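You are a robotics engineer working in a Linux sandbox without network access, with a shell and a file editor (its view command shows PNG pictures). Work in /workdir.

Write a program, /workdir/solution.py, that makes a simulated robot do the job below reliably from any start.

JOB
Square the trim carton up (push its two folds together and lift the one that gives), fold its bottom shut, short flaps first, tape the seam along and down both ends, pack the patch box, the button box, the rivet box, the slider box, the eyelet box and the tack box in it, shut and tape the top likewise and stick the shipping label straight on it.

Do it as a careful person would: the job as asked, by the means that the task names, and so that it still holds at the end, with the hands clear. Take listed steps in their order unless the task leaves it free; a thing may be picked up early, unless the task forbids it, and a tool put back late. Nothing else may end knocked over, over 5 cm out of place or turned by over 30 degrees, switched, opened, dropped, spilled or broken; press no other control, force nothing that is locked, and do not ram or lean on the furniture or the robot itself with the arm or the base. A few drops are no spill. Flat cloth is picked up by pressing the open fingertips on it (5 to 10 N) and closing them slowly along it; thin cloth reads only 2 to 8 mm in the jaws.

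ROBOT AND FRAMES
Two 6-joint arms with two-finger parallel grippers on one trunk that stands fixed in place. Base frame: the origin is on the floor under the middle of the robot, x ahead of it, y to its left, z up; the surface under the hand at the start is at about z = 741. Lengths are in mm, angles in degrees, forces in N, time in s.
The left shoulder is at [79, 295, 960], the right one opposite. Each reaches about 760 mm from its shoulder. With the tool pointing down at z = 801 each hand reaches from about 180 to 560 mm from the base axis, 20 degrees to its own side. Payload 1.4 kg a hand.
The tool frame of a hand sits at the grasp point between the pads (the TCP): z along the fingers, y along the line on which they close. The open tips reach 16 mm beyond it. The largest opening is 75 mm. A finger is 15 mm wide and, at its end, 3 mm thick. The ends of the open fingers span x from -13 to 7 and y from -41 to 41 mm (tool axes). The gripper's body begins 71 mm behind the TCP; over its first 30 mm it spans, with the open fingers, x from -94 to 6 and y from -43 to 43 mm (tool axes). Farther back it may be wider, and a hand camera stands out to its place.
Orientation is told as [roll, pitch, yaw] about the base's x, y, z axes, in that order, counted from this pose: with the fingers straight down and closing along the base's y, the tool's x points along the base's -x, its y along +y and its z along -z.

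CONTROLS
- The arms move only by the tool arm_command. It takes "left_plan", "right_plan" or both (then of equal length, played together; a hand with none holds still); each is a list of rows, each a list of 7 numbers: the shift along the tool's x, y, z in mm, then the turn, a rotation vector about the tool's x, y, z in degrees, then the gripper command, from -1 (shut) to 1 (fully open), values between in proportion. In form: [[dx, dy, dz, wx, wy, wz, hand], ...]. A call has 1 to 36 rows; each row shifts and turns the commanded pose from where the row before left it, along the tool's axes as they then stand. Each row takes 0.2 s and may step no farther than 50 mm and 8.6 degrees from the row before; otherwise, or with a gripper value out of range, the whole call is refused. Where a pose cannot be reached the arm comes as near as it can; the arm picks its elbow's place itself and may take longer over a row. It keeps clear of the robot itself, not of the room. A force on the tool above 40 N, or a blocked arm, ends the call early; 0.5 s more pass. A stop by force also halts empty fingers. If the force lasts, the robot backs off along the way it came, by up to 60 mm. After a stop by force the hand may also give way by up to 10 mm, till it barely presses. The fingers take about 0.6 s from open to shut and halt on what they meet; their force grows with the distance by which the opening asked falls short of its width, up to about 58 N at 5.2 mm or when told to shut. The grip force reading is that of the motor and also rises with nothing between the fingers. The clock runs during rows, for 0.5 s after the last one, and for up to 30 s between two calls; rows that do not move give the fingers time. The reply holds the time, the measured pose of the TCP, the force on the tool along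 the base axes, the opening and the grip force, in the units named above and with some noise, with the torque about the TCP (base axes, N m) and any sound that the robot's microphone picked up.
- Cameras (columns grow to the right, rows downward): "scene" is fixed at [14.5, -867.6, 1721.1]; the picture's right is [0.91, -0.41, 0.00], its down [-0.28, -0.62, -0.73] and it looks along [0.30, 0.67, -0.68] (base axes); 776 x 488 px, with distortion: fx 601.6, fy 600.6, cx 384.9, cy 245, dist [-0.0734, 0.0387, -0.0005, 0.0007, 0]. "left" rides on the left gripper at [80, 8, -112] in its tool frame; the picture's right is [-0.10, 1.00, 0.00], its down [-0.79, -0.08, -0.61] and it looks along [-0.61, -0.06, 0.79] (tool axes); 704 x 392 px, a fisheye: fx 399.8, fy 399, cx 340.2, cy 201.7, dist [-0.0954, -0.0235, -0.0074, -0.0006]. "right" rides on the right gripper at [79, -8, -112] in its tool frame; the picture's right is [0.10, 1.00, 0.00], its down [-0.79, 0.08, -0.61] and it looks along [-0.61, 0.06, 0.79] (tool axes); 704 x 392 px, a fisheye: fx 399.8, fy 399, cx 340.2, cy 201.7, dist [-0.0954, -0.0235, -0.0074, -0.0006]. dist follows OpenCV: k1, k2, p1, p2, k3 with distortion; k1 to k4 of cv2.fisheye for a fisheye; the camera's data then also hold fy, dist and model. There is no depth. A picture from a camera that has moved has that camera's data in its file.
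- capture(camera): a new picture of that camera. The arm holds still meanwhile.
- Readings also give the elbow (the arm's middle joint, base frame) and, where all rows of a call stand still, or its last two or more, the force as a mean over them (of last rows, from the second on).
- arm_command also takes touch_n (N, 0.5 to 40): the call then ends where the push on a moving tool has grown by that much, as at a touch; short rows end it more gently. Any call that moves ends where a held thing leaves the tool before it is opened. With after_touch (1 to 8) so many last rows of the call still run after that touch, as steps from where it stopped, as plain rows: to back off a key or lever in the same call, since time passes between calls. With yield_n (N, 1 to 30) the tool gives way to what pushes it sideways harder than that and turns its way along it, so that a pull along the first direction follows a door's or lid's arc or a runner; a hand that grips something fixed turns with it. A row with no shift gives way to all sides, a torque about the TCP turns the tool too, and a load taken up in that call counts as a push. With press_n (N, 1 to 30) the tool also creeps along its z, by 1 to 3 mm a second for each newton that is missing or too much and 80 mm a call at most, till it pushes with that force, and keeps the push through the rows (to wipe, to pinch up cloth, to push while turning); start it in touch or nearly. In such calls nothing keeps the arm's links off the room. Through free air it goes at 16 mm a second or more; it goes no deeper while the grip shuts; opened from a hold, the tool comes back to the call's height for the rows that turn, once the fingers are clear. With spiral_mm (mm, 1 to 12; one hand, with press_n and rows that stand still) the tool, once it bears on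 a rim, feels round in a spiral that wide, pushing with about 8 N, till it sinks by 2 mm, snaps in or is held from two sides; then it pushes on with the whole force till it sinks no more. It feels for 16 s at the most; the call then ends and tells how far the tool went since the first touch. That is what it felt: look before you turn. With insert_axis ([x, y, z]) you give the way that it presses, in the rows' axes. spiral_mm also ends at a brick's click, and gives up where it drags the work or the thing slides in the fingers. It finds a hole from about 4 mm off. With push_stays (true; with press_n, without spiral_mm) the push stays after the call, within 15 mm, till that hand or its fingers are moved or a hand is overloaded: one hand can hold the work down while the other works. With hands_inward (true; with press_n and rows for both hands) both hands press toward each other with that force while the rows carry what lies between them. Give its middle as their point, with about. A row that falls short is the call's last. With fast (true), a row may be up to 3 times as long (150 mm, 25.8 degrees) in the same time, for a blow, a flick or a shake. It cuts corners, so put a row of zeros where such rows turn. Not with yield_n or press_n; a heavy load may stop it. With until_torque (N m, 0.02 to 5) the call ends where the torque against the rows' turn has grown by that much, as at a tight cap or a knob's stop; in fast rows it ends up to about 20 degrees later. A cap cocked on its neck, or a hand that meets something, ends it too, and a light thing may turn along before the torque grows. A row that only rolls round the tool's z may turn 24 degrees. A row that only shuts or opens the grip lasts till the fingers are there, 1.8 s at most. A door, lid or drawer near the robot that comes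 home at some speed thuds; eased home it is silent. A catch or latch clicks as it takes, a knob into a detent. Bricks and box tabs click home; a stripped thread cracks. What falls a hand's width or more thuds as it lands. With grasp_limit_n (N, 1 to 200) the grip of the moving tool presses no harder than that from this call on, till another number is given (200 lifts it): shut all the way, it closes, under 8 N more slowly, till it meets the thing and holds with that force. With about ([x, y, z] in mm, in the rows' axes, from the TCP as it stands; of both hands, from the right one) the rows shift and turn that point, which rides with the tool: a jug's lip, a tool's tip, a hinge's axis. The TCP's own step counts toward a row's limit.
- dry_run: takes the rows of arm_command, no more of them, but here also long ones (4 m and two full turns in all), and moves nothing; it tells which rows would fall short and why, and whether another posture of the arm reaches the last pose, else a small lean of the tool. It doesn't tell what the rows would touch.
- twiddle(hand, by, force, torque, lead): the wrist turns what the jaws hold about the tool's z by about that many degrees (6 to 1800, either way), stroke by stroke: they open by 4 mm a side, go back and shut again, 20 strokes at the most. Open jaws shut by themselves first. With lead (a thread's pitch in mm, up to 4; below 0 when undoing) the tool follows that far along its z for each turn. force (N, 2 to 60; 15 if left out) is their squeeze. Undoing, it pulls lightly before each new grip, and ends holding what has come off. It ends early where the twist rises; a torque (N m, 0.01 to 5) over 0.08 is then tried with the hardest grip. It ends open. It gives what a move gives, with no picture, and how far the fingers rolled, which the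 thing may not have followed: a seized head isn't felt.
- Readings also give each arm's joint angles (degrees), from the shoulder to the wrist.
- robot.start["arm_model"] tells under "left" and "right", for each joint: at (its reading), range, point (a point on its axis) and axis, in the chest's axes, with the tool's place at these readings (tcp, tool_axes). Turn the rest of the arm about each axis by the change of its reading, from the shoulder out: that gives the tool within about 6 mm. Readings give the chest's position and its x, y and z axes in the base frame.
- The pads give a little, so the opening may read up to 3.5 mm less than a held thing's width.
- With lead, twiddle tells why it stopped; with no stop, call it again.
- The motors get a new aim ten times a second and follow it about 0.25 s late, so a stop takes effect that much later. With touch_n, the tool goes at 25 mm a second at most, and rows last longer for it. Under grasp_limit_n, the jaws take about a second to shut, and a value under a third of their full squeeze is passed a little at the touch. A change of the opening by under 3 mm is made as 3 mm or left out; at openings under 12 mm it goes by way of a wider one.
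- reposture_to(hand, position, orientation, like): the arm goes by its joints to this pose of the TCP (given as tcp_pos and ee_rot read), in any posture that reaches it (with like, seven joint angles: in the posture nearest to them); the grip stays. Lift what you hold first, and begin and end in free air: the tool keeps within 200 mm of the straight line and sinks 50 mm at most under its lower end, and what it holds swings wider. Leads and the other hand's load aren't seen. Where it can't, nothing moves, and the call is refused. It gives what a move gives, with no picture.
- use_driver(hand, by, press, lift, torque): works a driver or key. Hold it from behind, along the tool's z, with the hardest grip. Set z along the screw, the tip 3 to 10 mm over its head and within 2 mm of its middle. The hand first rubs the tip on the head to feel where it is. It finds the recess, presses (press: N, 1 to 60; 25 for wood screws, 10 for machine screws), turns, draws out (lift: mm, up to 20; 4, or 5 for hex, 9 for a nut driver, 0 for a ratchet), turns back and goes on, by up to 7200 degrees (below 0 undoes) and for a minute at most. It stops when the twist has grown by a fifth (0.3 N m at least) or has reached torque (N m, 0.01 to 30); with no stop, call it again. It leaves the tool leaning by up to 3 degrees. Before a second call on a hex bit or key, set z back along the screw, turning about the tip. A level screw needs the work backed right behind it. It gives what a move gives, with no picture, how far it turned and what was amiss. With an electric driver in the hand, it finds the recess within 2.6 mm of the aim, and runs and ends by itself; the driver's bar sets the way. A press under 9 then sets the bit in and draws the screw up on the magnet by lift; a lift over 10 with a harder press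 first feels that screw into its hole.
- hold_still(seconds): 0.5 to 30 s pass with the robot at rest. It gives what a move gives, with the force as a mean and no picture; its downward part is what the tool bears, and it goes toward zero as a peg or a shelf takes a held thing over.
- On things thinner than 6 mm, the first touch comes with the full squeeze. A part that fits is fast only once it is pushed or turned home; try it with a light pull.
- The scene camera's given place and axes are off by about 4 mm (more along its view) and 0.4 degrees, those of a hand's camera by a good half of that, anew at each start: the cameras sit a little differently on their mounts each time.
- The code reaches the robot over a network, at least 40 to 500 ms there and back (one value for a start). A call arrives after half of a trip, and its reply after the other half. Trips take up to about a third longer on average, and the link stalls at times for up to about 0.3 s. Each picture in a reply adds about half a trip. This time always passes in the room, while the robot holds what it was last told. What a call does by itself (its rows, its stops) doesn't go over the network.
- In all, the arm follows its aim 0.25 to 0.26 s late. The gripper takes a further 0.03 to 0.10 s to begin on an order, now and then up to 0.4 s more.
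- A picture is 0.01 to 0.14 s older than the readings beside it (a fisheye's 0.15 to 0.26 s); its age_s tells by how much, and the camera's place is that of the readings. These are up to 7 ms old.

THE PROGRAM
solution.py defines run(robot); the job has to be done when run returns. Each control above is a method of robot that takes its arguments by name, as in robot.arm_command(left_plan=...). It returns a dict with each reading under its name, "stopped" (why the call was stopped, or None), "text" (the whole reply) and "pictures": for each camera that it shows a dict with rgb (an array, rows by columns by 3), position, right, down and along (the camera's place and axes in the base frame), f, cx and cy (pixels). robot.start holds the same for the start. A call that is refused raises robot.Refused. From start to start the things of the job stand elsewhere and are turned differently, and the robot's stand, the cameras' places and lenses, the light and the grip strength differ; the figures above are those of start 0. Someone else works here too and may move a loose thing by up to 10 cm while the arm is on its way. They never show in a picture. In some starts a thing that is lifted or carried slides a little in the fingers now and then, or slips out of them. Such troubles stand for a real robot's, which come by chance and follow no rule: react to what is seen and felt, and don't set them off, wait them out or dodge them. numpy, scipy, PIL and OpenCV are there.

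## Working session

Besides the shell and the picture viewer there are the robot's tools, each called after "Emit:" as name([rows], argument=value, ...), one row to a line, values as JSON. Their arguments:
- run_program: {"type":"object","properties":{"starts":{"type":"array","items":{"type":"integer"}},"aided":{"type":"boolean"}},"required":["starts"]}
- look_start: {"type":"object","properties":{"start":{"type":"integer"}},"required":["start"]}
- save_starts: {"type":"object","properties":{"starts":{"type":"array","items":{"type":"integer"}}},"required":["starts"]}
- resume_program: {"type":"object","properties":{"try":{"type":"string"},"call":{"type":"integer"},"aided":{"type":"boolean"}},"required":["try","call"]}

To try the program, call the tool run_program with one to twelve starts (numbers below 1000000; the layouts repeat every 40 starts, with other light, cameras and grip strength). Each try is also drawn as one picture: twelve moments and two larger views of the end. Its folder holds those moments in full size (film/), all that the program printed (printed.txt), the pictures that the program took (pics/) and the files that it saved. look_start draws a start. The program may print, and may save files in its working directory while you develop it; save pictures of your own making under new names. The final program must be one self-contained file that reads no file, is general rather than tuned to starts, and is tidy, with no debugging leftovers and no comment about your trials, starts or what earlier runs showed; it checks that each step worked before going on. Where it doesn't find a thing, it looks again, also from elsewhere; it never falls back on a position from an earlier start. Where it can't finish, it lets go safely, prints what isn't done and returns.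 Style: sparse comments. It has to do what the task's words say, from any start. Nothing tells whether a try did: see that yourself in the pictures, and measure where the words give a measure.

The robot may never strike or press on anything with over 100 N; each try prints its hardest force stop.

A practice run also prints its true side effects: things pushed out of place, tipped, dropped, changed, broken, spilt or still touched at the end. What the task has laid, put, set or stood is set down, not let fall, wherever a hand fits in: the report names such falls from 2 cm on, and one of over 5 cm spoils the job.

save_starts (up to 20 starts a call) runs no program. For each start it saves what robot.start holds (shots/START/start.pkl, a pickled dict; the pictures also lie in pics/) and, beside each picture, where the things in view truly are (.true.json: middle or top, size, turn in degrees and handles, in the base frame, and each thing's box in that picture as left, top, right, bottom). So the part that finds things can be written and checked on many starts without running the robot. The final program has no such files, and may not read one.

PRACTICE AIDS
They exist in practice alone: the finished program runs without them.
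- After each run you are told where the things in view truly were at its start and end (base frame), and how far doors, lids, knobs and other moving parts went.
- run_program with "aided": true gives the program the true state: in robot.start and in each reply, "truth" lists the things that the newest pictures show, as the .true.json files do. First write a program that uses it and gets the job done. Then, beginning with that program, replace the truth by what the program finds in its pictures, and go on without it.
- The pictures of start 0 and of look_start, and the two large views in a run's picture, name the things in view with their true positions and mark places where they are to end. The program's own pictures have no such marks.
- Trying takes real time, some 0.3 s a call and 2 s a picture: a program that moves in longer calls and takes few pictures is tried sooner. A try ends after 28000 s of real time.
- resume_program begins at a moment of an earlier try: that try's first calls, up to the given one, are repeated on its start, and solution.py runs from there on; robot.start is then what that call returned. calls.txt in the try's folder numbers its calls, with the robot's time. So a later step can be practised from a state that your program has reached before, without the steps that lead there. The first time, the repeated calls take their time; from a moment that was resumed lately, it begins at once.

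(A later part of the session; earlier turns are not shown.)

```bash
cd /workdir && cat > tmp/e1.py <<'EOF'
exec(open('/workdir/tmp/ed.py').read())
sub('src/e_grips.py','return (at - R @ tip, R, opening(gap)), tip\n\n\ndef fingertips_astride','return (at - R @ tip, R, opening(abs(gap))), tip\n\n\ndef fingertips_astride')
EOF
python3 tmp/e1.py; cat > t3.py <<'EOF'
def run(robot):
    global SPY
    job = mkjob(robot); arms = job.arms; SPY = True
    fl = dict(zip(SIDES, (1, 3)))
    for lean, gap, tilt in ((30,-75,0), (30,-75,14), (35,75,0), (35,75,14), (35, 0, 14), (58,75,0), (58,75,14)):
        C = job.carton
        def at(ang, F, off=0, dx=0):
            out = {}
            for s in SIDES:
                pose, tip = fingertip_on_flap(C, fl[s], ang, 68, lean, gap, tilt, off)
                pose = (pose[0] + EX * dx * (s == "right"), *pose[1:])
                out[s] = arms.bend(s, pose, -C.hinge(fl[s])[1] * F, tip)
            return out
        arms.travel(grip=opening(abs(gap)), **{s: raised(p, 30) for s, p in at(0, 0, 20).items()})
        arms.room.pop("carton", None)
        arms.go(step=12, **at(0, 0, 15))
        arms.go(step=9, **at(0, 1.5))
        note("V %d %d %d touch" % (lean, gap, tilt), job)
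        for ang, F, dx in ((10, 3.5, 0), (10, 3.5, 15), (10, 3.5, 30), (10, 3.5, 0)):
            arms.go(step=9, **at(ang, F, 0, dx))
            note("  dx %d F %s %s" % (dx, *(I(arms.force(s, TIP)) for s in SIDES)), job)
        arms.go(step=12, **at(0, 0, 15))
        arms.go(step=12, **{s: raised(p, 30) for s, p in at(0, 0, 20).items()})
        job.expect(fit_carton([arms.picture("scene")], C)) if not REC.mock else None
        if abs(job.carton.yaw) > 20: break
EOF
python3 mk.py t3.py 060_start12 s4 | tail -12
```

```text
resume 060_start12 205
after call 205 Traceback (most recent call last):
  File "/workdir/mk.py", line 86, in <module>
    m = Mock(); M["run"](m); print("mock ok, %.0f s (cpu %.0f)" % (m.t, time.time() - t0))
  File "/built.py", line 1575, in run
    arms.travel(grip=opening(abs(gap)), **{s: raised(p, 30) for s, p in at(0, 0, 20).items()})
  File "/built.py", line 467, in travel
    raise Failed("a pose is out of reach")
Failed: a pose is out of reach

! #206 left bent to a limit
```

```bash
cd /workdir && sed -i 's/raised(p, 30)/p/g' t3.py && python3 mk.py t3.py 060_start12 s4 | tail -12; grep -n "^== [34]" -B3 runs/060_start12/log.txt | cut -c1-150
```

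```text
resume 060_start12 205
mock ok, 81 s (cpu 1)
! #206 left bent to a limit
! #206 l:joint=3
! #207 l:joint=3
! #208 l:joint=4
! #209 l:joint=5
! #213 l:joint=3
! #214 left bent to a limit
! #214 l:joint=3

76-#186 carry | l 395,113,918 F 0,-8,2 | r 408,-141,923 F -1,9,0
77-#187 carry | l 377,117,892 F 1,-10,-1 | r 388,-136,891 F -1,10,-2
78-   #191 C 374,-10,877 yaw 3 up 0,0,100 sh 84 fl 0,0,0,0|0,0,0,0  off -6,0,1 3
79:== 3 stand it bottom up: call 191, t=357 (real 57)
--
81-   gun 467,-656,769 3.0 0 33,6,0
82-#199 gun w 21.8
83-   gun 356,-457,769 54.0 1 6,-6,0
84:== 4 get the tape gun ready: call 205, t=382 (real 37)
```

```bash
cd /workdir && sed -i 's/(30,-75,0), (30,-75,14)/(38,-75,0), (38,-75,14)/' t3.py && python3 mk.py t3.py 060_start12 s4 | tail -5
```

```text
resume 060_start12 205
mock ok, 81 s (cpu 1)
```

Emit:
resume_program(try="060_start12", call=205, aided=true)

```text
start 12: the program ran to its end; ended at 413 s after 30 calls; force stops 0; side effects: none; picture: runs/062_start12/film.png
truly, at the start (base frame, mm): trim carton middle [459.0, -84.0, 743.0], turned -83.0 degrees; patch box middle [545.0, 222.0, 758.0], turned -107.0 degrees; trim carton inside top [415.0, -89.0, 829.0], turned -83.0 degrees; button box middle [434.0, 199.0, 757.0], turned 160.0 degrees; rivet box middle [348.0, 204.0, 755.0], turned 75.0 degrees; slider box middle [401.0, 287.0, 755.0], turned -178.0 degrees; eyelet box middle [615.0, -11.0, 755.0], turned 99.0 degrees; tack box middle [625.0, 65.0, 755.0], turned -139.0 degrees; shipping label middle [498.0, -456.0, 815.0], turned -94.0 degrees; trim carton front bottom flap middle [366.0, -95.0, 743.0], turned to 0.0 degrees (shut 90.0, open 0.0); trim carton left bottom flap middle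 [365.0, -60.0, 750.0], turned to 0.0 degrees (shut 90.0, open 0.0); trim carton back bottom flap middle [387.0, -264.0, 753.0], turned to 0.0 degrees (shut 90.0, open 0.0); trim carton left wall middle [455.0, -49.0, 750.0], turned to 2.0 degrees (shut 90.0, open 0.0); trim carton right bottom flap middle [395.0, -298.0, 746.0], turned to -0.0 degrees (shut 90.0, open 0.0); trim carton back wall middle [480.0, -252.0, 753.0], turned to 178.0 degrees (shut 90.0, open 0.0); trim carton right wall middle [484.0, -287.0, 746.0], turned to 2.0 degrees (shut 90.0, open 0.0)
truly, at the end (base frame, mm): trim carton middle [308.0, -17.0, 877.0], turned -70.0 degrees; patch box middle [309.0, 396.0, 758.0], turned -81.0 degrees; trim carton inside top [389.0, 14.0, 922.0], turned -70.0 degrees; button box middle [511.0, 380.0, 757.0], turned 90.0 degrees; rivet box middle [410.0, 403.0, 755.0], turned -75.0 degrees; slider box middle [431.0, 303.0, 755.0], turned -90.0 degrees; eyelet box middle [329.0, 303.0, 754.0], turned 180.0 degrees; tack box middle [557.0, 286.0, 754.0], turned -14.0 degrees; shipping label middle [498.0, -456.0, 815.0], turned -94.0 degrees; trim carton right bottom flap middle [436.0, -123.0, 967.0], turned to 1.4 degrees (shut 90.0, open 0.0); trim carton left bottom flap middle [353.0, 103.0, 967.0], turned to 1.4 degrees (shut 90.0, open 0.0); trim carton right wall middle [436.0, -124.0, 877.0], turned to 73.5 degrees (shut 90.0, open 0.0); trim carton front bottom flap middle [308.0, -17.0, 971.0], turned to -0.0 degrees (shut 90.0, open 0.0); trim carton left wall middle [352.0, 104.0, 877.0], turned to 73.5 degrees (shut 90.0, open 0.0); trim carton back bottom flap middle [481.0, -4.0, 971.0], turned to -0.3 degrees (shut 90.0, open 0.0);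 trim carton back wall middle [481.0, -4.0, 877.0], turned to 106.5 degrees (shut 90.0, open 0.0)
truly, parts that move: trim carton front bottom flap turns from 90 (shut) to 0 (open) degrees: 0 at the start, 0 to 0.1 on the way, -0 at the end; trim carton left bottom flap turns from 90 (shut) to 0 (open) degrees: 0 at the start, 0 to 9.6 on the way, 1.4 at the end; trim carton back bottom flap turns from 90 (shut) to 0 (open) degrees: 0 at the start, -0.3 to 0 on the way, -0.3 at the end; trim carton left wall turns from 90 (shut) to 0 (open) degrees: 2 at the start, 2 to 83.5 on the way, 73.5 at the end; trim carton right bottom flap turns from 90 (shut) to 0 (open) degrees: -0 at the start, -0 to 9.5 on the way, 1.4 at the end; trim carton back wall turns from 90 (shut) to 0 (open) degrees: 178 at the start, 96.5 to 178 on the way, 106.5 at the end; trim carton right wall turns from 90 (shut) to 0 (open) degrees: 2 at the start, 2 to 83.5 on the way, 73.5 at the end; trim carton left top flap turns from 90 (shut) to 0 (open) degrees: 0.2 at the start, 0.2 to 0.2 on the way, 0.2 at the end
```

```bash
cd /workdir && cut -c1-140 runs/062_start12/log.txt; python3 vw.py 62:12 2 2 "(220,60,560,330)" "1,3,4,5"
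```

```text
#209 V 38 -75 0 touch  >C 375,-9,877 yaw 3 up 0,0,100 sh 83 fl 0,0,0,1|0,0,0,0
#211   dx 0 F 0,-4,-1 0,3,-1  >C 376,-8,878 yaw 4 up 0,0,100 sh 83 fl 0,10,0,9|0,0,0,0
#213   dx 15 F 0,-4,-1 0,2,0  >C 383,-7,878 yaw 8 up 0,0,100 sh 80 fl 0,10,0,10|0,0,0,0
#215   dx 30 F 0,-4,-1 0,2,0  >C 389,-8,878 yaw 12 up 0,0,100 sh 77 fl 0,9,0,8|0,0,0,0
#217   dx 0 F 0,-4,-1 0,3,0  >C 388,-8,877 yaw 12 up 0,0,100 sh 76 fl 0,9,0,7|0,0,0,0
   #220 C 388,-10,877 yaw 11 up 0,0,100 sh 75 fl 0,1,0,1|0,0,0,0  off 14,0,0 9
#224 V 38 -75 14 touch  >C 388,-10,877 yaw 12 up 0,0,100 sh 75 fl 0,2,0,2|0,0,0,0
#226   dx 0 F 1,-3,0 0,4,-2  >C 390,-10,877 yaw 16 up 0,0,100 sh 75 fl 0,8,0,9|0,0,0,0
#228   dx 15 F 1,-3,0 0,2,0  >C 398,-9,877 yaw 20 up 0,0,100 sh 74 fl 0,8,0,9|0,0,0,0
#230   dx 30 F 1,-3,0 0,2,0  >C 403,-8,877 yaw 25 up 0,0,100 sh 72 fl 0,6,0,7|0,0,0,0
#232   dx 0 F 1,-3,0 -1,3,-1  >C 394,-10,877 yaw 20 up 0,0,100 sh 74 fl 0,7,0,8|0,0,0,0
   #235 C 394,-10,877 yaw 20 up 0,0,100 sh 74 fl 0,1,0,1|0,0,0,0  off 6,-1,0 9
```

View /workdir/tmp/m.png

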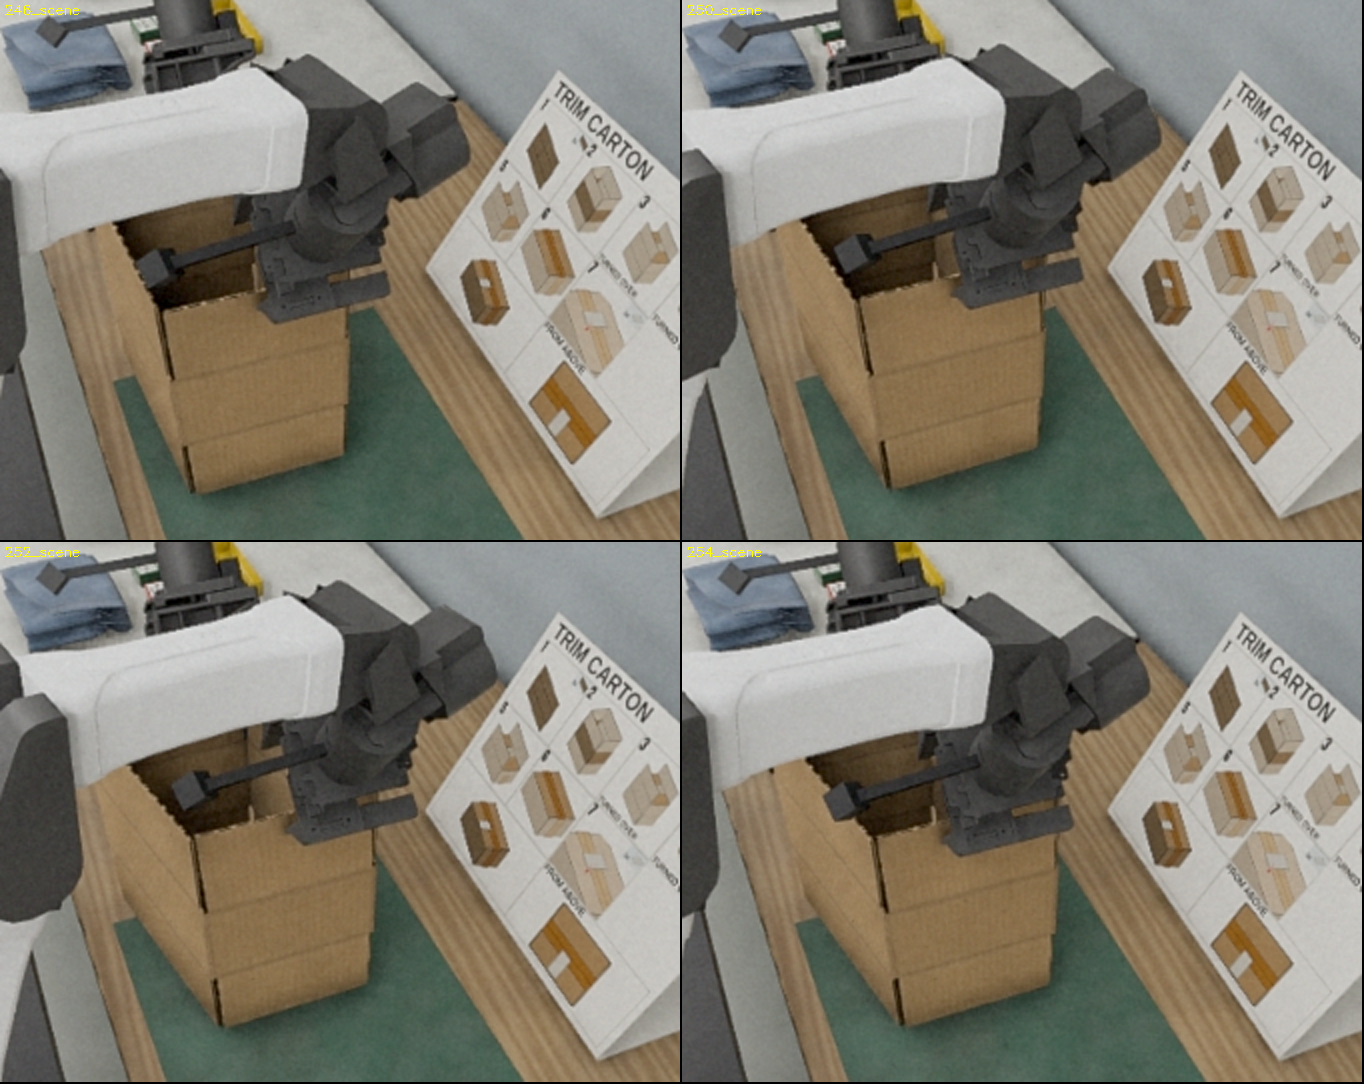

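```bash
cd /workdir && sed -i 's/for lean, gap, tilt in .*/for lean, gap, tilt in ((38,-75,0), (38,-75,14), (35,75,0), (35,75,14), (35,0,0), (58,-75,0), (58,75,0), (58,75,14)):/; s/for ang, F, dx in .*/for ang, F, dx in ((10, 3.5, 0), (10, 3.5, -20), (10, 3.5, 0)):/' t3.py && python3 mk.py t3.py 060_start12 s4 | tail -5
```

```text
resume 060_start12 205
mock ok, 83 s (cpu 1)
```

Emit:
resume_program(try="060_start12", call=205, aided=true)

```text
start 12: the program ran to its end; ended at 453 s after 65 calls; force stops 0; side effects: none; picture: runs/063_start12/film.png
truly, at the start (base frame, mm): trim carton middle [459.0, -84.0, 743.0], turned -83.0 degrees; patch box middle [545.0, 222.0, 758.0], turned -107.0 degrees; trim carton inside top [415.0, -89.0, 829.0], turned -83.0 degrees; button box middle [434.0, 199.0, 757.0], turned 160.0 degrees; rivet box middle [348.0, 204.0, 755.0], turned 75.0 degrees; slider box middle [401.0, 287.0, 755.0], turned -178.0 degrees; eyelet box middle [615.0, -11.0, 755.0], turned 99.0 degrees; tack box middle [625.0, 65.0, 755.0], turned -139.0 degrees; shipping label middle [498.0, -456.0, 815.0], turned -94.0 degrees; trim carton front bottom flap middle [366.0, -95.0, 743.0], turned to 0.0 degrees (shut 90.0, open 0.0); trim carton left bottom flap middle [365.0, -60.0, 750.0], turned to 0.0 degrees (shut 90.0, open 0.0); trim carton back bottom flap middle [387.0, -264.0, 753.0], turned to 0.0 degrees (shut 90.0, open 0.0); trim carton left wall middle [455.0, -49.0, 750.0], turned to 2.0 degrees (shut 90.0, open 0.0); trim carton right bottom flap middle [395.0, -298.0, 746.0], turned to -0.0 degrees (shut 90.0, open 0.0); trim carton back wall middle [480.0, -252.0, 753.0], turned to 178.0 degrees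 (shut 90.0, open 0.0); trim carton right wall middle [484.0, -287.0, 746.0], turned to 2.0 degrees (shut 90.0, open 0.0)
truly, at the end (base frame, mm): trim carton middle [308.0, -18.0, 877.0], turned -69.0 degrees; patch box middle [309.0, 396.0, 758.0], turned -81.0 degrees; trim carton inside top [390.0, 12.0, 922.0], turned -69.0 degrees; button box middle [511.0, 380.0, 757.0], turned 90.0 degrees; rivet box middle [410.0, 403.0, 755.0], turned -75.0 degrees; slider box middle [431.0, 303.0, 755.0], turned -90.0 degrees; eyelet box middle [329.0, 303.0, 754.0], turned 180.0 degrees; tack box middle [557.0, 286.0, 754.0], turned -14.0 degrees; shipping label middle [498.0, -456.0, 815.0], turned -94.0 degrees; trim carton left bottom flap middle [352.0, 100.0, 967.0], turned to 1.4 degrees (shut 90.0, open 0.0); trim carton right bottom flap middle [438.0, -126.0, 967.0], turned to 1.4 degrees (shut 90.0, open 0.0); trim carton left wall middle [352.0, 101.0, 877.0], turned to 72.3 degrees (shut 90.0, open 0.0); trim carton right wall middle [438.0, -127.0, 877.0], turned to 72.3 degrees (shut 90.0, open 0.0); trim carton front bottom flap middle [308.0, -19.0, 971.0], turned to -0.6 degrees (shut 90.0, open 0.0); trim carton back bottom flap middle [482.0, -8.0, 971.0], turned to -0.4 degrees (shut 90.0, open 0.0); trim carton back wall middle [482.0, -8.0, 877.0], turned to 107.7 degrees (shut 90.0, open 0.0)
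truly, parts that move: trim carton front bottom flap turns from 90 (shut) to 0 (open) degrees: 0 at the start, -0.6 to 0.1 on the way, -0.6 at the end; trim carton left bottom flap turns from 90 (shut) to 0 (open) degrees: 0 at the start, 0 to 10.8 on the way, 1.4 at the end; trim carton back bottom flap turns from 90 (shut) to 0 (open) degrees: 0 at the start, -0.4 to 0 on the way, -0.4 at the end; trim carton left wall turns from 90 (shut) to 0 (open) degrees: 2 at the start, 2 to 83.5 on the way, 72.3 at the end; trim carton right bottom flap turns from 90 (shut) to 0 (open) degrees: -0 at the start, -0 to 10.9 on the way, 1.4 at the end; trim carton back wall turns from 90 (shut) to 0 (open) degrees: 178 at the start, 96.5 to 178 on the way, 107.7 at the end; trim carton right wall turns from 90 (shut) to 0 (open) degrees: 2 at the start, 2 to 83.5 on the way, 72.3 at the end; trim carton left top flap turns from 90 (shut) to 0 (open) degrees: 0.2 at the start, 0.2 to 0.2 on the way, 0.2 at the end
```

```bash
cd /workdir && cut -c1-140 runs/063_start12/log.txt | sed 's/ up 0,0,100//; s/|0,0,0,0//'
```

```text
#209 V 38 -75 0 touch  >C 375,-9,877 yaw 3 sh 83 fl 0,0,0,1
#211   dx 0 F 0,-4,-1 0,3,-1  >C 376,-8,878 yaw 4 sh 83 fl 0,10,0,9
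#213   dx -20 F 0,-4,-1 0,4,-1  >C 375,-8,877 yaw 4 sh 83 fl 0,9,0,9
#215   dx 0 F 0,-4,-1 0,2,0  >C 382,-8,877 yaw 8 sh 79 fl 0,10,0,9
   #218 C 382,-9,877 yaw 8 sh 79 fl 0,1,0,1  off 8,1,0 5
#222 V 38 -75 14 touch  >C 382,-9,877 yaw 8 sh 79 fl 0,1,0,1
#224   dx 0 F 0,-3,0 0,4,-2  >C 382,-11,878 yaw 10 up -1,0,100 sh 79 fl 0,10,0,10
#226   dx -20 F 0,-3,0 0,4,-1  >C 376,-11,877 yaw 7 sh 80 fl 0,10,0,10
#228   dx 0 F 0,-3,0 0,3,0  >C 383,-10,877 yaw 10 sh 78 fl 0,10,0,10
   #231 C 383,-10,877 yaw 10 sh 78 fl 0,1,0,1  off 1,-1,0 3
#235 V 35 75 0 touch  >C 383,-10,877 yaw 10 sh 78 fl 0,2,0,2
#237   dx 0 F 0,-4,-2 0,3,-1  >C 385,-9,878 yaw 12 sh 78 fl 0,10,0,9
#239   dx -20 F 0,-4,-2 -1,3,-1  >C 377,-9,878 yaw 8 sh 80 fl 0,11,0,10
#241   dx 0 F 0,-4,-2 0,3,-2  >C 384,-10,878 yaw 12 sh 78 fl 0,10,0,9
   #244 C 385,-11,877 yaw 12 sh 78 fl 0,1,0,1  off 1,0,0 2
#248 V 35 75 14 touch  >C 384,-11,877 yaw 12 sh 78 fl 0,2,0,2
#250   dx 0 F 1,-3,-1 0,4,-2  >C 384,-12,877 yaw 14 sh 78 fl 0,9,0,10
#252   dx -20 F 1,-3,-1 0,3,-1  >C 376,-12,877 yaw 10 sh 78 fl 0,10,0,11
#254   dx 0 F 1,-3,-1 0,3,-1  >C 384,-13,878 yaw 14 up -1,0,100 sh 78 fl 0,10,0,10
   #257 C 384,-14,877 yaw 14 sh 78 fl 0,1,0,1  off -1,-3,0 2
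#261 V 35 0 0 touch  >C 384,-14,877 yaw 15 sh 78 fl 0,2,0,2
#263   dx 0 F 1,-4,-1 0,4,-2  >C 385,-14,877 yaw 16 sh 78 fl 0,10,0,9
#265   dx -20 F 1,-4,-1 -1,3,-1  >C 387,-13,877 yaw 17 sh 76 fl 0,10,0,10
#267   dx 0 F 1,-4,-1 0,3,-1  >C 394,-12,877 yaw 21 sh 72 fl 0,9,-1,8
   #270 C 395,-13,877 yaw 21 sh 72 fl 0,1,-1,1  off 11,1,0 6
```

```bash
cd /workdir && sed -i 's/for lean, gap, tilt in .*/for lean, gap, tilt in ((35,75,14), (35,75,25), (35,75,39), (45,75,14), (45,75,0), (35,0,14), (35,40,0), (35,75,0), (58,-75,14), (58,75,0), (58,75,14), (70,75,14)):/; s/for ang, F, dx in .*/for ang, F, dx in ((10, 3.5, 0), (10, 3.5, -20 if C.yaw > -5 else 20)):/' t3.py && python3 mk.py t3.py 060_start12 s4 | tail -5
```

```text
resume 060_start12 205
mock ok, 107 s (cpu 1)
```

Emit:
resume_program(try="060_start12", call=205, aided=true)

```text
start 12: the program ran to its end; ended at 520 s after 132 calls; force stops 0; side effects: none; picture: runs/064_start12/film.png
truly, at the start (base frame, mm): trim carton middle [459.0, -84.0, 743.0], turned -83.0 degrees; patch box middle [545.0, 222.0, 758.0], turned -107.0 degrees; trim carton inside top [415.0, -89.0, 829.0], turned -83.0 degrees; button box middle [434.0, 199.0, 757.0], turned 160.0 degrees; rivet box middle [348.0, 204.0, 755.0], turned 75.0 degrees; slider box middle [401.0, 287.0, 755.0], turned -178.0 degrees; eyelet box middle [615.0, -11.0, 755.0], turned 99.0 degrees; tack box middle [625.0, 65.0, 755.0], turned -139.0 degrees; shipping label middle [498.0, -456.0, 815.0], turned -94.0 degrees; trim carton front bottom flap middle [366.0, -95.0, 743.0], turned to 0.0 degrees (shut 90.0, open 0.0); trim carton left bottom flap middle [365.0, -60.0, 750.0], turned to 0.0 degrees (shut 90.0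, open 0.0); trim carton back bottom flap middle [387.0, -264.0, 753.0], turned to 0.0 degrees (shut 90.0, open 0.0); trim carton left wall middle [455.0, -49.0, 750.0], turned to 2.0 degrees (shut 90.0, open 0.0); trim carton right bottom flap middle [395.0, -298.0, 746.0], turned to -0.0 degrees (shut 90.0, open 0.0); trim carton back wall middle [480.0, -252.0, 753.0], turned to 178.0 degrees (shut 90.0, open 0.0); trim carton right wall middle [484.0, -287.0, 746.0], turned to 2.0 degrees (shut 90.0, open 0.0)
truly, at the end (base frame, mm): trim carton middle [208.0, -31.0, 876.0], turned -67.0 degrees; patch box middle [309.0, 396.0, 758.0], turned -81.0 degrees; trim carton inside top [287.0, 3.0, 922.0], turned -67.0 degrees; button box middle [511.0, 380.0, 757.0], turned 90.0 degrees; rivet box middle [410.0, 403.0, 755.0], turned -75.0 degrees; slider box middle [431.0, 303.0, 755.0], turned -90.0 degrees; eyelet box middle [329.0, 303.0, 754.0], turned 180.0 degrees; tack box middle [557.0, 286.0, 754.0], turned -14.0 degrees; shipping label middle [498.0, -456.0, 815.0], turned -94.0 degrees; trim carton right bottom flap middle [340.0, -138.0, 967.0], turned to 1.4 degrees (shut 90.0, open 0.0); trim carton left bottom flap middle [248.0, 85.0, 967.0], turned to 1.4 degrees (shut 90.0, open 0.0); trim carton right wall middle [341.0, -139.0, 877.0], turned to 69.8 degrees (shut 90.0, open 0.0); trim carton left wall middle [248.0, 86.0, 877.0], turned to 69.8 degrees (shut 90.0, open 0.0); trim carton back bottom flap middle [380.0, -22.0, 971.0], turned to -0.1 degrees (shut 90.0, open 0.0); trim carton right top flap middle [341.0, -139.0, 787.0], turned to -0.0 degrees (shut 90.0, open 0.0); trim carton front bottom flap middle [207.0, -31.0, 970.0],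 turned to -0.1 degrees (shut 90.0, open 0.0)
truly, parts that move: trim carton front bottom flap turns from 90 (shut) to 0 (open) degrees: 0 at the start, -0.1 to 0.1 on the way, -0.1 at the end; trim carton left bottom flap turns from 90 (shut) to 0 (open) degrees: 0 at the start, 0 to 10.6 on the way, 1.4 at the end; trim carton back bottom flap turns from 90 (shut) to 0 (open) degrees: 0 at the start, -0.1 to 0 on the way, -0.1 at the end; trim carton left wall turns from 90 (shut) to 0 (open) degrees: 2 at the start, 2 to 83.5 on the way, 69.8 at the end; trim carton right bottom flap turns from 90 (shut) to 0 (open) degrees: -0 at the start, -0 to 10.4 on the way, 1.4 at the end; trim carton back wall turns from 90 (shut) to 0 (open) degrees: 178 at the start, 96.6 to 178 on the way, 110.3 at the end; trim carton right wall turns from 90 (shut) to 0 (open) degrees: 2 at the start, 2 to 83.5 on the way, 69.8 at the end; trim carton left top flap turns from 90 (shut) to 0 (open) degrees: 0.2 at the start, 0.2 to 0.2 on the way, 0.2 at the end
```

```bash
cd /workdir && cut -c1-140 runs/064_start12/log.txt | sed 's/ up 0,0,100//; s/|0,0,0,0//' | grep -v " off "
```

```text
#209 V 35 75 14 touch  >C 374,-10,877 yaw 3 sh 84 fl 0,1,0,1
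#211   dx 0 F 1,-4,-1 0,3,-2  >C 373,-9,878 yaw 4 sh 83 fl 0,10,0,10
#213   dx -20 F 1,-4,-1 0,3,-1  >C 367,-10,878 yaw 0 sh 83 fl 0,10,0,10
#220 V 35 75 25 touch  >C 366,-11,877 yaw 0 sh 83 fl 0,2,0,2
#222   dx 0 F 1,-3,-1 1,4,-1  >C 367,-11,878 yaw 1 sh 83 fl 0,10,0,10
#224   dx -20 F 1,-3,-1 0,3,0  >C 359,-11,877 yaw -2 sh 83 fl 0,10,0,10
#231 V 35 75 39 touch  >C 361,-14,877 yaw -2 sh 83 fl 0,2,0,2
#233   dx 0 F 1,-4,-2 1,3,-1  >C 361,-14,877 yaw -1 sh 83 fl 0,11,0,10
#235   dx -20 F 1,-4,-1 0,2,0  >C 354,-15,879 yaw -5 up -2,0,100 sh 83 fl 0,11,0,10
#242 V 45 75 14 touch  >C 357,-16,877 yaw -3 sh 82 fl 0,1,0,1
#244   dx 0 F 0,-3,-1 1,3,-2  >C 358,-16,877 yaw -2 sh 82 fl 0,10,0,10
#246   dx -20 F 0,-3,-1 0,3,-2  >C 358,-17,877 yaw -2 sh 82 fl 0,10,0,8
#253 V 45 75 0 touch  >C 355,-19,877 yaw -1 sh 81 fl 0,1,0,1
#255   dx 0 F 0,-3,-1 0,4,-2  >C 356,-19,877 yaw 0 sh 80 fl 0,10,0,9
#257   dx -20 F 0,-3,-1 0,2,-1  >C 356,-19,877 yaw 1 sh 80 fl 0,9,0,8
#264 V 35 0 14 touch  >C 355,-21,877 yaw 1 sh 79 fl 0,2,0,2
#266   dx 0 F 0,-3,-1 1,4,-2  >C 355,-23,877 yaw 3 sh 79 fl 0,10,0,10
#268   dx -20 F 0,-3,-1 0,3,-2  >C 355,-23,877 yaw 3 sh 79 fl 0,10,0,10
#275 V 35 40 0 touch  >C 356,-24,877 yaw 3 sh 79 fl 0,2,0,1
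#277   dx 0 F 0,-4,-2 0,4,-2  >C 357,-23,878 yaw 4 sh 79 fl 0,10,0,9
#279   dx -20 F 0,-4,-2 0,4,-2  >C 349,-23,878 yaw 0 sh 81 fl 0,10,0,10
#286 V 35 75 0 touch  >C 349,-24,877 yaw 0 sh 81 fl 0,2,0,2
#288   dx 0 F 0,-3,0 0,3,-1  >C 349,-24,878 yaw 2 up 0,-1,100 sh 81 fl 0,10,0,10
#290   dx -20 F 0,-3,0 0,3,-1  >C 341,-23,878 yaw -2 sh 83 fl 0,10,0,10
#297 V 58 -75 14 touch  >C 341,-25,877 yaw -2 sh 83 fl 0,1,0,1
#299   dx 0 F 0,-4,-1 1,5,-2  >C 340,-25,877 yaw -1 sh 83 fl 0,9,0,9
#301   dx -20 F 0,-4,-1 0,3,-1  >C 340,-26,877 yaw -1 sh 83 fl 0,9,0,8
#308 V 58 75 0 touch  >C 339,-27,877 yaw -1 sh 82 fl 0,1,0,1
#310   dx 0 F 0,-3,-1 0,4,-2  >C 335,-27,877 yaw 1 sh 81 fl 0,9,0,9
#312   dx -20 F 0,-3,-1 0,2,-1  >C 335,-27,877 yaw 1 sh 81 fl 0,9,0,8
#319 V 58 75 14 touch  >C 333,-28,877 yaw 2 sh 80 fl 0,1,0,1
#321   dx 0 F 0,-2,-1 1,3,-2  >C 304,-27,877 yaw 17 up 0,-1,100 sh 70 fl 0,5,0,5
#323   dx -20 F 0,-2,-1 -2,-2,0  >C 304,-27,877 yaw 17 up 0,-1,100 sh 70 fl 0,5,0,5
#330 V 70 75 14 touch  >C 304,-27,877 yaw 17 up 0,-1,100 sh 70 fl 0,1,0,1
#332   dx 0 F 1,-4,-1 0,3,-2  >C 294,-26,877 yaw 23 up 0,-1,100 sh 70 fl 0,7,0,5
#334   dx -20 F 1,-4,-1 -2,-1,-1  >C 294,-26,877 yaw 23 up 0,-1,100 sh 70 fl 0,7,0,7
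```

```bash
cd /workdir && cat > tmp/t.py <<'EOF'
exec(open('/workdir/tmp/env.py').read())
job=world(0); a=job.arms; job.boxes={}; job.mind_boxes(); a.room['gun']=gun_blocks(V(355,-475,769),rz(45))
for name,flaps,place,yaw,tilts in (('short',(1,3),(375,-10),0,(14,25,35,45)),('short',(1,3),(410,-10),0,(14,25,35,45)),('long',(0,2),(405,-50),50,(3,15,27,39,50))):
    C=Carton((0,0,0),upright(yaw),88,[0]*8).rested(place,upright(yaw)); print(name,C.centre)
    for s,i in zip(SIDES,flaps):
      for tilt in tilts:
          out=[]
          for ang,lean in ((0,30),(10,26),(20,18),(30,9),(40,0)):
            with a.supposing(OPEN,'carton'):
                p=fingertip_on_flap(C,i,ang,68,lean,75,tilt,20*(ang==0))[0]
                e=a.ease(s,[p])
            out.append('%d:%s'%(ang,I(e)))
          print('  ',s,tilt,' '.join(out))
EOF
python3 tmp/t.py | grep -v search
```

```text
short [375.  -10.  876.5]
   left 14 0:32 10:32 20:28 30:22 40:15
   left 25 0:46 10:46 20:41 30:35 40:29
   left 35 0:49 10:51 20:53 30:47 40:41
   left 45 0:38 10:41 20:47 30:52 40:53
   right 14 0:32 10:33 20:28 30:22 40:16
   right 25 0:46 10:46 20:41 30:35 40:29
   right 35 0:46 10:49 20:52 30:46 40:40
   right 45 0:36 10:40 20:45 30:51 40:52
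short [410.  -10.  876.5]
   left 14 0:30 10:30 20:25 30:19 40:13
   left 25 0:46 10:45 20:40 30:34 40:28
   left 35 0:55 10:58 20:53 30:47 40:41
   left 45 0:44 10:47 20:52 30:58 40:55
   right 14 0:31 10:31 20:26 30:20 40:14
   right 25 0:47 10:46 20:41 30:34 40:28
   right 35 0:53 10:56 20:53 30:47 40:41
   right 45 0:42 10:45 20:50 30:56 40:54
long [405.  -50.  876.5]
   left 3 0:-99 10:-99 20:-99 30:-99 40:-99
   left 15 0:-99 10:-99 20:-99 30:-99 40:-99
   left 27 0:6 10:16 20:18 30:21 40:23
   left 39 0:40 10:44 20:45 30:46 40:47
   left 50 0:49 10:55 20:63 30:66 40:67
   right 3 0:38 10:36 20:27 30:16 40:4
   right 15 0:43 10:40 20:31 30:19 40:8
   right 27 0:42 10:41 20:33 30:22 40:10
   right 39 0:34 10:33 20:33 30:22 40:11
   right 50 0:23 10:24 20:24 30:21 40:10
```

```bash
cd /workdir && cat > tmp/e1.py <<'EOF'
exec(open('/workdir/tmp/ed.py').read())
between('src/f_job.py','# Angle, radius, lean, jaw gap','# Across the seam','''# Angle, radius, lean, jaw gap, torque and slope of the push, as the fingertips follow a flap.
# A finger only grips while it lies within some 40 degrees of the card, hence the small leans at first.
BRACE = (0, -8, 33, 75)
SHORT_FOLD = ((0, 70, 30, 75, 60, 75), (15, 70, 22, 75, 220, 60), (28, 69, 11, 75, 300, 47), (40, 67, 2, 75, 330, 37), (58, 64, 16, 75, 360, 22),
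              (75, 62, 26, 75, 380, 10), (90, 61, 30, 75, 400, 0), (105, 60, 28, 73, 420, 0), (120, 60, 26, 62, 440, 0),
              (135, 60, 24, 50, 400, 0), (146, 60, 20, 40, 260, 0), (158, 60, 12, 28, 140, 0))
LONG_FOLD = ((0, 72, 32, 75, 80, 75), (10, 72, 28, 75, 240, 65), (20, 72, 20, 75, 360, 55), (30, 71, 20, 75, 430, 45), (45, 68, 26, 75, 470, 33),
             (60, 66, 30, 75, 480, 20), (75, 64, 31, 75, 480, 10), (90, 62, 30, 75, 520, 0))

''')
sub('src/f_job.py','*row[:4], tilts[s], off)','*row[:4], np.interp(row[0], (45, 90), tilts[s]), off)')
sub('src/f_job.py','self.fold((1, 3), (14, 14), SHORT_FOLD','self.fold((1, 3), ((28, 14), (28, 14)), SHORT_FOLD')
sub('src/f_job.py','self.fold((0, 2), (39, 3), LONG_FOLD','self.fold((0, 2), ((42, 39), (12, 3)), LONG_FOLD')
EOF
python3 tmp/e1.py; python3 mk.py t2.py 060_start12 s4 | cut -c1-150 | head -24
```

```text
resume 060_start12 205
mock ok, 726 s (cpu 10)
== 5 fold the short bottom flaps: call 236, t=48 (real 1)
== 6 fold the long bottom flaps: call 269, t=103 (real 1)
! #289 r:load-carton3=-10
! #290 r:load-carton3=-12
! #293 r:load-carton7=-9
! #296 r:load-carton5=-12 r:load-carton6=-12
! #297 r:load-carton6=-12 r:load-carton5=-9
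! #298 r:load-carton6=-12
! #299 r:load-carton6=-11
! #300 r:load-carton6=-12 r:load-carton5=-9
! #301 r:load-carton1=-12 r:load-carton5=-12 r:load-carton6=-12
! #302 r:load-carton1=-12
! #303 r:load-carton1=-12
! #304 r:load-carton1=-12
! #305 r:load-carton1=-12
! #306 r:load-carton1=-12
! #307 r:load-carton1=-12
== 7 tape the bottom: call 318, t=205 (real 1)
== 8 turn the carton over: call 351, t=282 (real 3)
! #374 l:cam-carton5=6
! #375 l:cam-carton5=6
! #376 l:cam-carton5=5
```

Emit:
resume_program(try="060_start12", call=205, aided=true)

```text
start 12: the program ran to its end; ended at 560 s after 163 calls; force stops 0; side effects: tc carton back bottom is still touched; tc carton front bottom is still touched; tc gun is still touched; picture: runs/065_start12/film.png
truly, at the start (base frame, mm): trim carton middle [459.0, -84.0, 743.0], turned -83.0 degrees; patch box middle [545.0, 222.0, 758.0], turned -107.0 degrees; trim carton inside top [415.0, -89.0, 829.0], turned -83.0 degrees; button box middle [434.0, 199.0, 757.0], turned 160.0 degrees; rivet box middle [348.0, 204.0, 755.0], turned 75.0 degrees; slider box middle [401.0, 287.0, 755.0], turned -178.0 degrees; eyelet box middle [615.0, -11.0, 755.0], turned 99.0 degrees; tack box middle [625.0, 65.0, 755.0], turned -139.0 degrees; shipping label middle [498.0, -456.0, 815.0], turned -94.0 degrees; trim carton front bottom flap middle [366.0, -95.0, 743.0], turned to 0.0 degrees (shut 90.0, open 0.0); trim carton left bottom flap middle [365.0, -60.0, 750.0], turned to 0.0 degrees (shut 90.0, open 0.0); trim carton back bottom flap middle [387.0, -264.0, 753.0], turned to 0.0 degrees (shut 90.0, open 0.0); trim carton left wall middle [455.0, -49.0, 750.0], turned to 2.0 degrees (shut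 90.0, open 0.0); trim carton right bottom flap middle [395.0, -298.0, 746.0], turned to -0.0 degrees (shut 90.0, open 0.0); trim carton back wall middle [480.0, -252.0, 753.0], turned to 178.0 degrees (shut 90.0, open 0.0); trim carton right wall middle [484.0, -287.0, 746.0], turned to 2.0 degrees (shut 90.0, open 0.0)
truly, at the end (base frame, mm): trim carton middle [342.0, -131.0, 877.0], turned -40.0 degrees; patch box middle [309.0, 396.0, 758.0], turned -81.0 degrees; trim carton inside top [398.0, -65.0, 922.0], turned -40.0 degrees; button box middle [511.0, 380.0, 757.0], turned 90.0 degrees; slider box middle [431.0, 303.0, 755.0], turned -90.0 degrees; eyelet box middle [329.0, 303.0, 754.0], turned 180.0 degrees; tack box middle [557.0, 286.0, 754.0], turned -14.0 degrees; shipping label middle [498.0, -456.0, 815.0], turned -94.0 degrees; trim carton left bottom flap middle [339.0, -18.0, 920.0], turned to 95.6 degrees (shut 90.0, open 0.0); trim carton front bottom flap middle [370.0, -98.0, 928.0], turned to 90.4 degrees (shut 90.0, open 0.0); trim carton left wall middle [307.0, 11.0, 877.0], turned to 87.7 degrees (shut 90.0, open 0.0); trim carton back bottom flap middle [431.0, -35.0, 928.0], turned to 90.5 degrees (shut 90.0, open 0.0); red tape gun middle [431.0, -96.0, 1089.0], turned -39.0 degrees; trim carton back wall middle [458.0, -2.0, 877.0], turned to 92.3 degrees (shut 90.0, open 0.0); trim carton right bottom flap middle [462.0, -116.0, 917.0], turned to 99.1 degrees (shut 90.0, open 0.0); trim carton left top flap middle [307.0, 11.0, 788.0], turned to 0.2 degrees (shut 90.0, open 0.0)
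truly, parts that move: trim carton front bottom flap turns from 90 (shut) to 0 (open) degrees: 0 at the start, -2.7 to 90.4 on the way, 90.4 at the end; trim carton left bottom flap turns from 90 (shut) to 0 (open) degrees: 0 at the start, 0 to 161.7 on the way, 95.6 at the end; trim carton back bottom flap turns from 90 (shut) to 0 (open) degrees: 0 at the start, -7.9 to 90.5 on the way, 90.5 at the end; trim carton left wall turns from 90 (shut) to 0 (open) degrees: 2 at the start, 2 to 87.7 on the way, 87.7 at the end; trim carton right bottom flap turns from 90 (shut) to 0 (open) degrees: -0 at the start, -0 to 162.3 on the way, 99.1 at the end; trim carton back wall turns from 90 (shut) to 0 (open) degrees: 178 at the start, 92.3 to 178 on the way, 92.3 at the end; trim carton right wall turns from 90 (shut) to 0 (open) degrees: 2 at the start, 2 to 87.7 on the way, 87.7 at the end; trim carton left top flap turns from 90 (shut) to 0 (open) degrees: 0.2 at the start, 0.2 to 0.2 on the way, 0.2 at the end
```

```bash
cd /workdir && cut -c1-140 runs/065_start12/log.txt | sed 's/ up 0,0,100//; s/|0,0,0,0//'
```

```text
#207 at the flaps  >C 374,-9,877 yaw 3 sh 84 fl 0,0,0,0
#209 fold 0 extra 1.3  >C 375,-11,878 yaw 3 sh 83 fl 0,0,0,2
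#211 fold 15 extra 0.9  >C 377,-11,877 yaw 4 sh 82 fl 0,0,0,16
#213 fold 28 extra 0.5  >C 378,-11,877 yaw 5 sh 82 fl -2,0,0,29
#215 fold 40 extra 0.7  >C 378,-11,877 yaw 5 sh 82 fl -4,0,0,39
#217 fold 58 extra 1.7  >C 378,-11,877 yaw 5 sh 82 fl -8,0,0,54
#219 fold 75 extra 0.0  >C 380,-12,877 yaw 3 sh 87 fl -2,0,0,77
#221 fold 90 extra 0.0  >C 381,-13,877 yaw 2 sh 88 fl 0,0,0,95
#223 fold 105 extra 0.0  >C 380,-14,877 yaw 3 sh 88 fl 0,0,0,111
#225 fold 120 extra 0.0  >C 380,-17,877 yaw 2 sh 88 fl 0,0,0,131
#227 fold 135 extra 0.0  >C 380,-19,877 yaw 2 sh 88 fl 0,0,0,144
#229 fold 146 extra 0.0  >C 379,-19,877 yaw 2 sh 87 fl 0,0,0,153
#231 fold 158 extra 0.0  >C 378,-22,877 yaw 1 sh 86 fl 0,0,0,160
#234 fold 0 extra 0.1  >C 378,-21,877 yaw 1 sh 86 fl 0,0,0,161|0,0,1,0
#236 fold 15 extra 0.1  >C 378,-20,877 yaw 1 sh 86 fl 0,9,0,160|0,0,1,0
#238 fold 28 extra 0.6  >C 378,-20,877 yaw 1 sh 86 fl 0,21,0,160
#240 fold 40 extra 0.3  >C 378,-20,877 yaw 1 sh 86 fl 0,36,0,160
#242 fold 58 extra 0.0  >C 378,-20,877 yaw 1 sh 86 fl 0,53,-2,160
#244 fold 75 extra 0.0  >C 379,-20,877 yaw 1 sh 86 fl 0,64,-3,160
#246 fold 90 extra 0.0  >C 379,-19,877 yaw 0 sh 88 fl 0,81,-2,161
#248 fold 105 extra 0.0  >C 379,-18,877 yaw 1 sh 88 fl 0,102,-2,161
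#250 fold 120 extra 0.0  >C 378,-16,877 yaw 1 sh 87 fl 0,132,0,161
#252 fold 135 extra 0.0  >C 378,-15,877 yaw 1 sh 87 fl 0,152,0,162
#254 fold 146 extra 0.0  >C 378,-14,878 yaw 1 sh 86 fl 0,157,0,162
#256 fold 158 extra 0.0  >C 378,-14,878 yaw 1 sh 86 fl 0,162,0,162
   #261 C 380,-10,877 yaw 0 sh 88 fl -1,101,-1,102  off 6,-1,0 -3
== 5 fold the short bottom flaps: call 261, t=434 (real 113)
   #272 C 404,-64,877 yaw 50 sh 88 fl -1,100,0,100|0,0,1,0  off -1,1,1 0
#274 at the flaps  >C 404,-64,877 yaw 50 sh 88 fl -1,100,0,100|0,0,1,0
#276 fold 0 extra 0.5  >C 402,-66,877 yaw 50 sh 88 fl -1,100,2,100|0,0,1,0
#278 fold 10 extra 0.1  >C 402,-66,877 yaw 50 sh 88 fl -1,98,12,99|0,0,1,0
#280 fold 20 extra 0.5  >C 403,-66,877 yaw 50 sh 88 fl -1,98,20,99|1,0,1,0
#282 fold 30 extra 0.5  >C 403,-66,877 yaw 50 sh 88 fl -1,98,31,99|1,0,1,0
#284 fold 45 extra 0.0  >C 402,-67,877 yaw 50 sh 88 fl -1,98,48,99|0,0,1,0
#286 fold 60 extra 0.0  >C 402,-67,877 yaw 50 sh 88 fl -1,98,60,99|0,0,1,0
#288 fold 75 extra 0.6  >C 402,-66,877 yaw 50 sh 88 fl -1,98,73,99|1,0,1,0
#290 fold 90 extra 0.1  >C 401,-68,877 yaw 50 sh 88 fl -1,98,90,99|0,0,3,0
#293 fold 0 extra 0.0  >C 401,-67,877 yaw 50 sh 88 fl 1,98,90,99|0,0,2,0
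#295 fold 10 extra 0.0  >C 401,-67,877 yaw 50 sh 88 fl 8,98,90,99|0,0,2,0
#297 fold 20 extra 0.4  >C 401,-68,877 yaw 50 sh 88 fl 15,98,90,99|0,0,3,0
#299 fold 30 extra 0.4  >C 401,-68,877 yaw 50 sh 88 fl 28,98,90,99|0,0,3,0
#301 fold 45 extra 0.0  >C 401,-67,877 yaw 50 sh 88 fl 45,98,90,99|0,0,3,0
#303 fold 60 extra 0.0  >C 401,-67,877 yaw 50 sh 88 fl 58,98,90,99|0,0,3,0
#305 fold 75 extra 0.0  >C 401,-67,877 yaw 50 sh 88 fl 73,98,90,99|0,0,2,0
#307 fold 90 extra 0.0  >C 401,-67,877 yaw 50 sh 88 fl 90,98,90,99|0,0,2,0
   #312 C 402,-67,877 yaw 50 sh 88 fl 51,96,54,99|0,0,2,0  off -2,-3,0 -0
== 6 fold the long bottom flaps: call 312, t=495 (real 115)
   gun 356,-457,769 54.0 1 0,0,0
#320 gun w 21.8
#325 over the seam at -137,1,39 F 0,-1,-2 w 21.8  >C 400,-67,877 yaw 50 sh 88 fl 90,96,90,99|0,0,2,0
#328 roll (-155, -50, -3) at -154,1,-53 F 0,0,0 w 21.8  >C 400,-67,877 yaw 50 sh 88 fl 90,96,90,99|0,0,2,0
#330 roll (-138, -50, -3, 2) at -133,5,-53 F 2,0,0 w 21.8  >C 400,-67,877 yaw 50 sh 88 fl 90,96,90,99|0,0,2,0
#332 roll (-136, -50, -3, 5) at -135,5,-52 F 5,-1,-1 w 21.8  >C 400,-67,877 yaw 50 sh 88 fl 90,96,90,99|0,0,2,0
#334 roll (-136, -30, -3, 5, 1) at -136,2,-26 F 5,-1,-1 w 21.8  >C 400,-67,877 yaw 50 sh 88 fl 90,96,90,99|0,0,2,0
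#336 roll (-136, -12, -2, 5, 1) at -135,-1,-12 F 5,0,0 w 21.8  >C 400,-67,877 yaw 50 sh 88 fl 90,96,90,99|0,0,2,0
#338 roll (-136, -6, -1, 1.5, 1) at -131,-7,-6 F 1,1,2 w 21.8  >C 400,-67,877 yaw 50 sh 88 fl 90,96,90,99|0,0,2,0
#340 roll (-135, 10, 1, 1, 0) at -123,-4,8 F 0,2,1 w 21.8  >C 400,-67,877 yaw 50 sh 88 fl 90,96,90,99|0,0,2,0
#342 roll (-122, 13, 3, 1, -2) at -107,5,13 F 0,0,-2 w 21.8  >C 400,-67,877 yaw 50 sh 88 fl 90,96,90,99|0,0,2,0
#344 roll (-110, 12, 4, 1, -7) at -98,5,12 F 1,0,-8 w 21.8  >C 400,-67,877 yaw 50 sh 88 fl 90,96,90,99|0,0,2,0
#346 roll (-80, 12, 6, 1, -8) at -71,2,12 F 1,0,-9 w 21.8  >C 400,-67,877 yaw 50 sh 88 fl 90,96,90,99|0,0,2,0
#348 roll (-45, 12, 7, 1, -9) at -41,1,12 F 1,-1,-9 w 21.8  >C 400,-67,877 yaw 50 sh 88 fl 90,96,90,99|0,0,2,0
#350 roll (-10, 12, 8, 1, -9) at -8,1,12 F 1,-1,-10 w 21.8  >C 400,-67,877 yaw 50 sh 88 fl 90,96,90,99|0,0,2,0
#353 roll (30, 12, 15, 1, -7) at -53,18,11 F 0,-8,-19 w 21.8  >C 400,-67,877 yaw 50 sh 88 fl 90,96,90,99|0,0,2,0
#355 roll (65, 12, 24, 1, -7) at -98,43,11 F -3,-25,-43 w 21.8  >C 400,-67,877 yaw 50 sh 88 fl 90,96,90,99|0,0,2,0
#357 roll (95, 12, 33, 1, -6) at -124,64,12 F -7,-45,-69 w 21.8  >C 400,-67,877 yaw 50 sh 88 fl 90,96,90,99|0,0,2,0
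#359 roll (115, 12, 40, 1, -6) at -130,73,13 F -11,-61,-89 w 21.8  >C 400,-67,877 yaw 50 sh 88 fl 90,96,90,99|0,0,2,0
#361 roll (122, 12, 44, 0, -5) at -125,71,14 F -14,-68,-97 w 21.8  >C 400,-67,877 yaw 50 sh 88 fl 90,96,90,99|0,0,2,0
#363 roll (128, 9, 45, 0, -3) at -118,69,14 F -16,-68,-95 w 21.8  >C 400,-67,877 yaw 50 sh 88 fl 90,96,90,99|0,0,2,0
#365 roll (133, 0, 46, 0, -2) at -113,67,14 F -17,-68,-93 w 21.8  >C 400,-67,877 yaw 50 sh 88 fl 90,96,90,99|0,0,2,0
#367 roll (134, -6, 46, -2, -2) at -105,61,16 F -18,-59,-81 w 21.8  >C 400,-67,877 yaw 50 sh 88 fl 90,96,90,99|0,0,2,0
FAILED #367 Failed('a pose is out of reach') tape:1199>roll:1181>gun:1177>bend:353
```

```bash
cd /workdir && python3 vw.py 65:12 3 1.5 "(180,30,580,330)" "-13,-11,-10,-9,-8,-1"; grep -n "35[0-4]" runs/065_start12/calls.txt | cut -c1-200 | tail -6; python3 - <<'EOF'
import json
for l in open('/workdir/runs/065_start12/state.txt'):
    x=json.loads(l)
    if 349<=x['n']<=356: L=x['last']; print(x['n'], L['time_s'], L['right_tcp_pos'], [round(v) for v in x['cmd']['right'][0]], L['right_joint angles'], L['right_force'])
EOF
```

```text
188:188 350.5 s arm_command
350:350 549.1 s capture
351:351 551.3 s arm_command
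352:352 552.1 s arm_command
353:353 552.3 s capture
354:354 553.2 s arm_command
349 549.0 [406.6, -63.6, 1174.0] [395, -64, 1133] [28.1, -12.7, 0.0, 101.3, 18.5, 70.0, -15.6] [1.6, -1.0, 6.6]
350 549.0 [406.6, -63.6, 1174.0] [395, -64, 1133] [28.1, -12.7, 0.0, 101.3, 18.5, 70.0, -15.6] [1.6, -1.0, 6.6]
351 551.3 [406.5, -63.6, 1174.1] [395, -64, 1133] [28.1, -12.7, 0.0, 101.3, 18.5, 70.0, -15.5] [3.1, -0.1, 6.4]
352 552.1 [406.5, -63.6, 1174.1] [347, -17, 1151] [28.1, -12.7, 0.0, 101.3, 18.5, 70.0, -15.5] [2.8, 0.0, 5.8]
353 552.1 [406.5, -63.6, 1174.1] [347, -17, 1151] [28.1, -12.7, 0.0, 101.3, 18.5, 70.0, -15.5] [2.8, 0.0, 5.8]
354 553.2 [406.5, -63.6, 1174.1] [301, 39, 1150] [28.1, -12.7, 0.0, 101.3, 18.5, 70.0, -15.5] [2.8, -0.5, 5.8]
355 553.2 [406.5, -63.6, 1174.1] [301, 39, 1150] [28.1, -12.7, 0.0, 101.3, 18.5, 70.0, -15.5] [2.8, -0.5, 5.8]
356 554.3 [406.5, -63.6, 1174.1] [269, 102, 1152] [28.1, -12.7, 0.0, 101.3, 18.5, 70.0, -15.5] [2.8, -0.5, 6.1]
```

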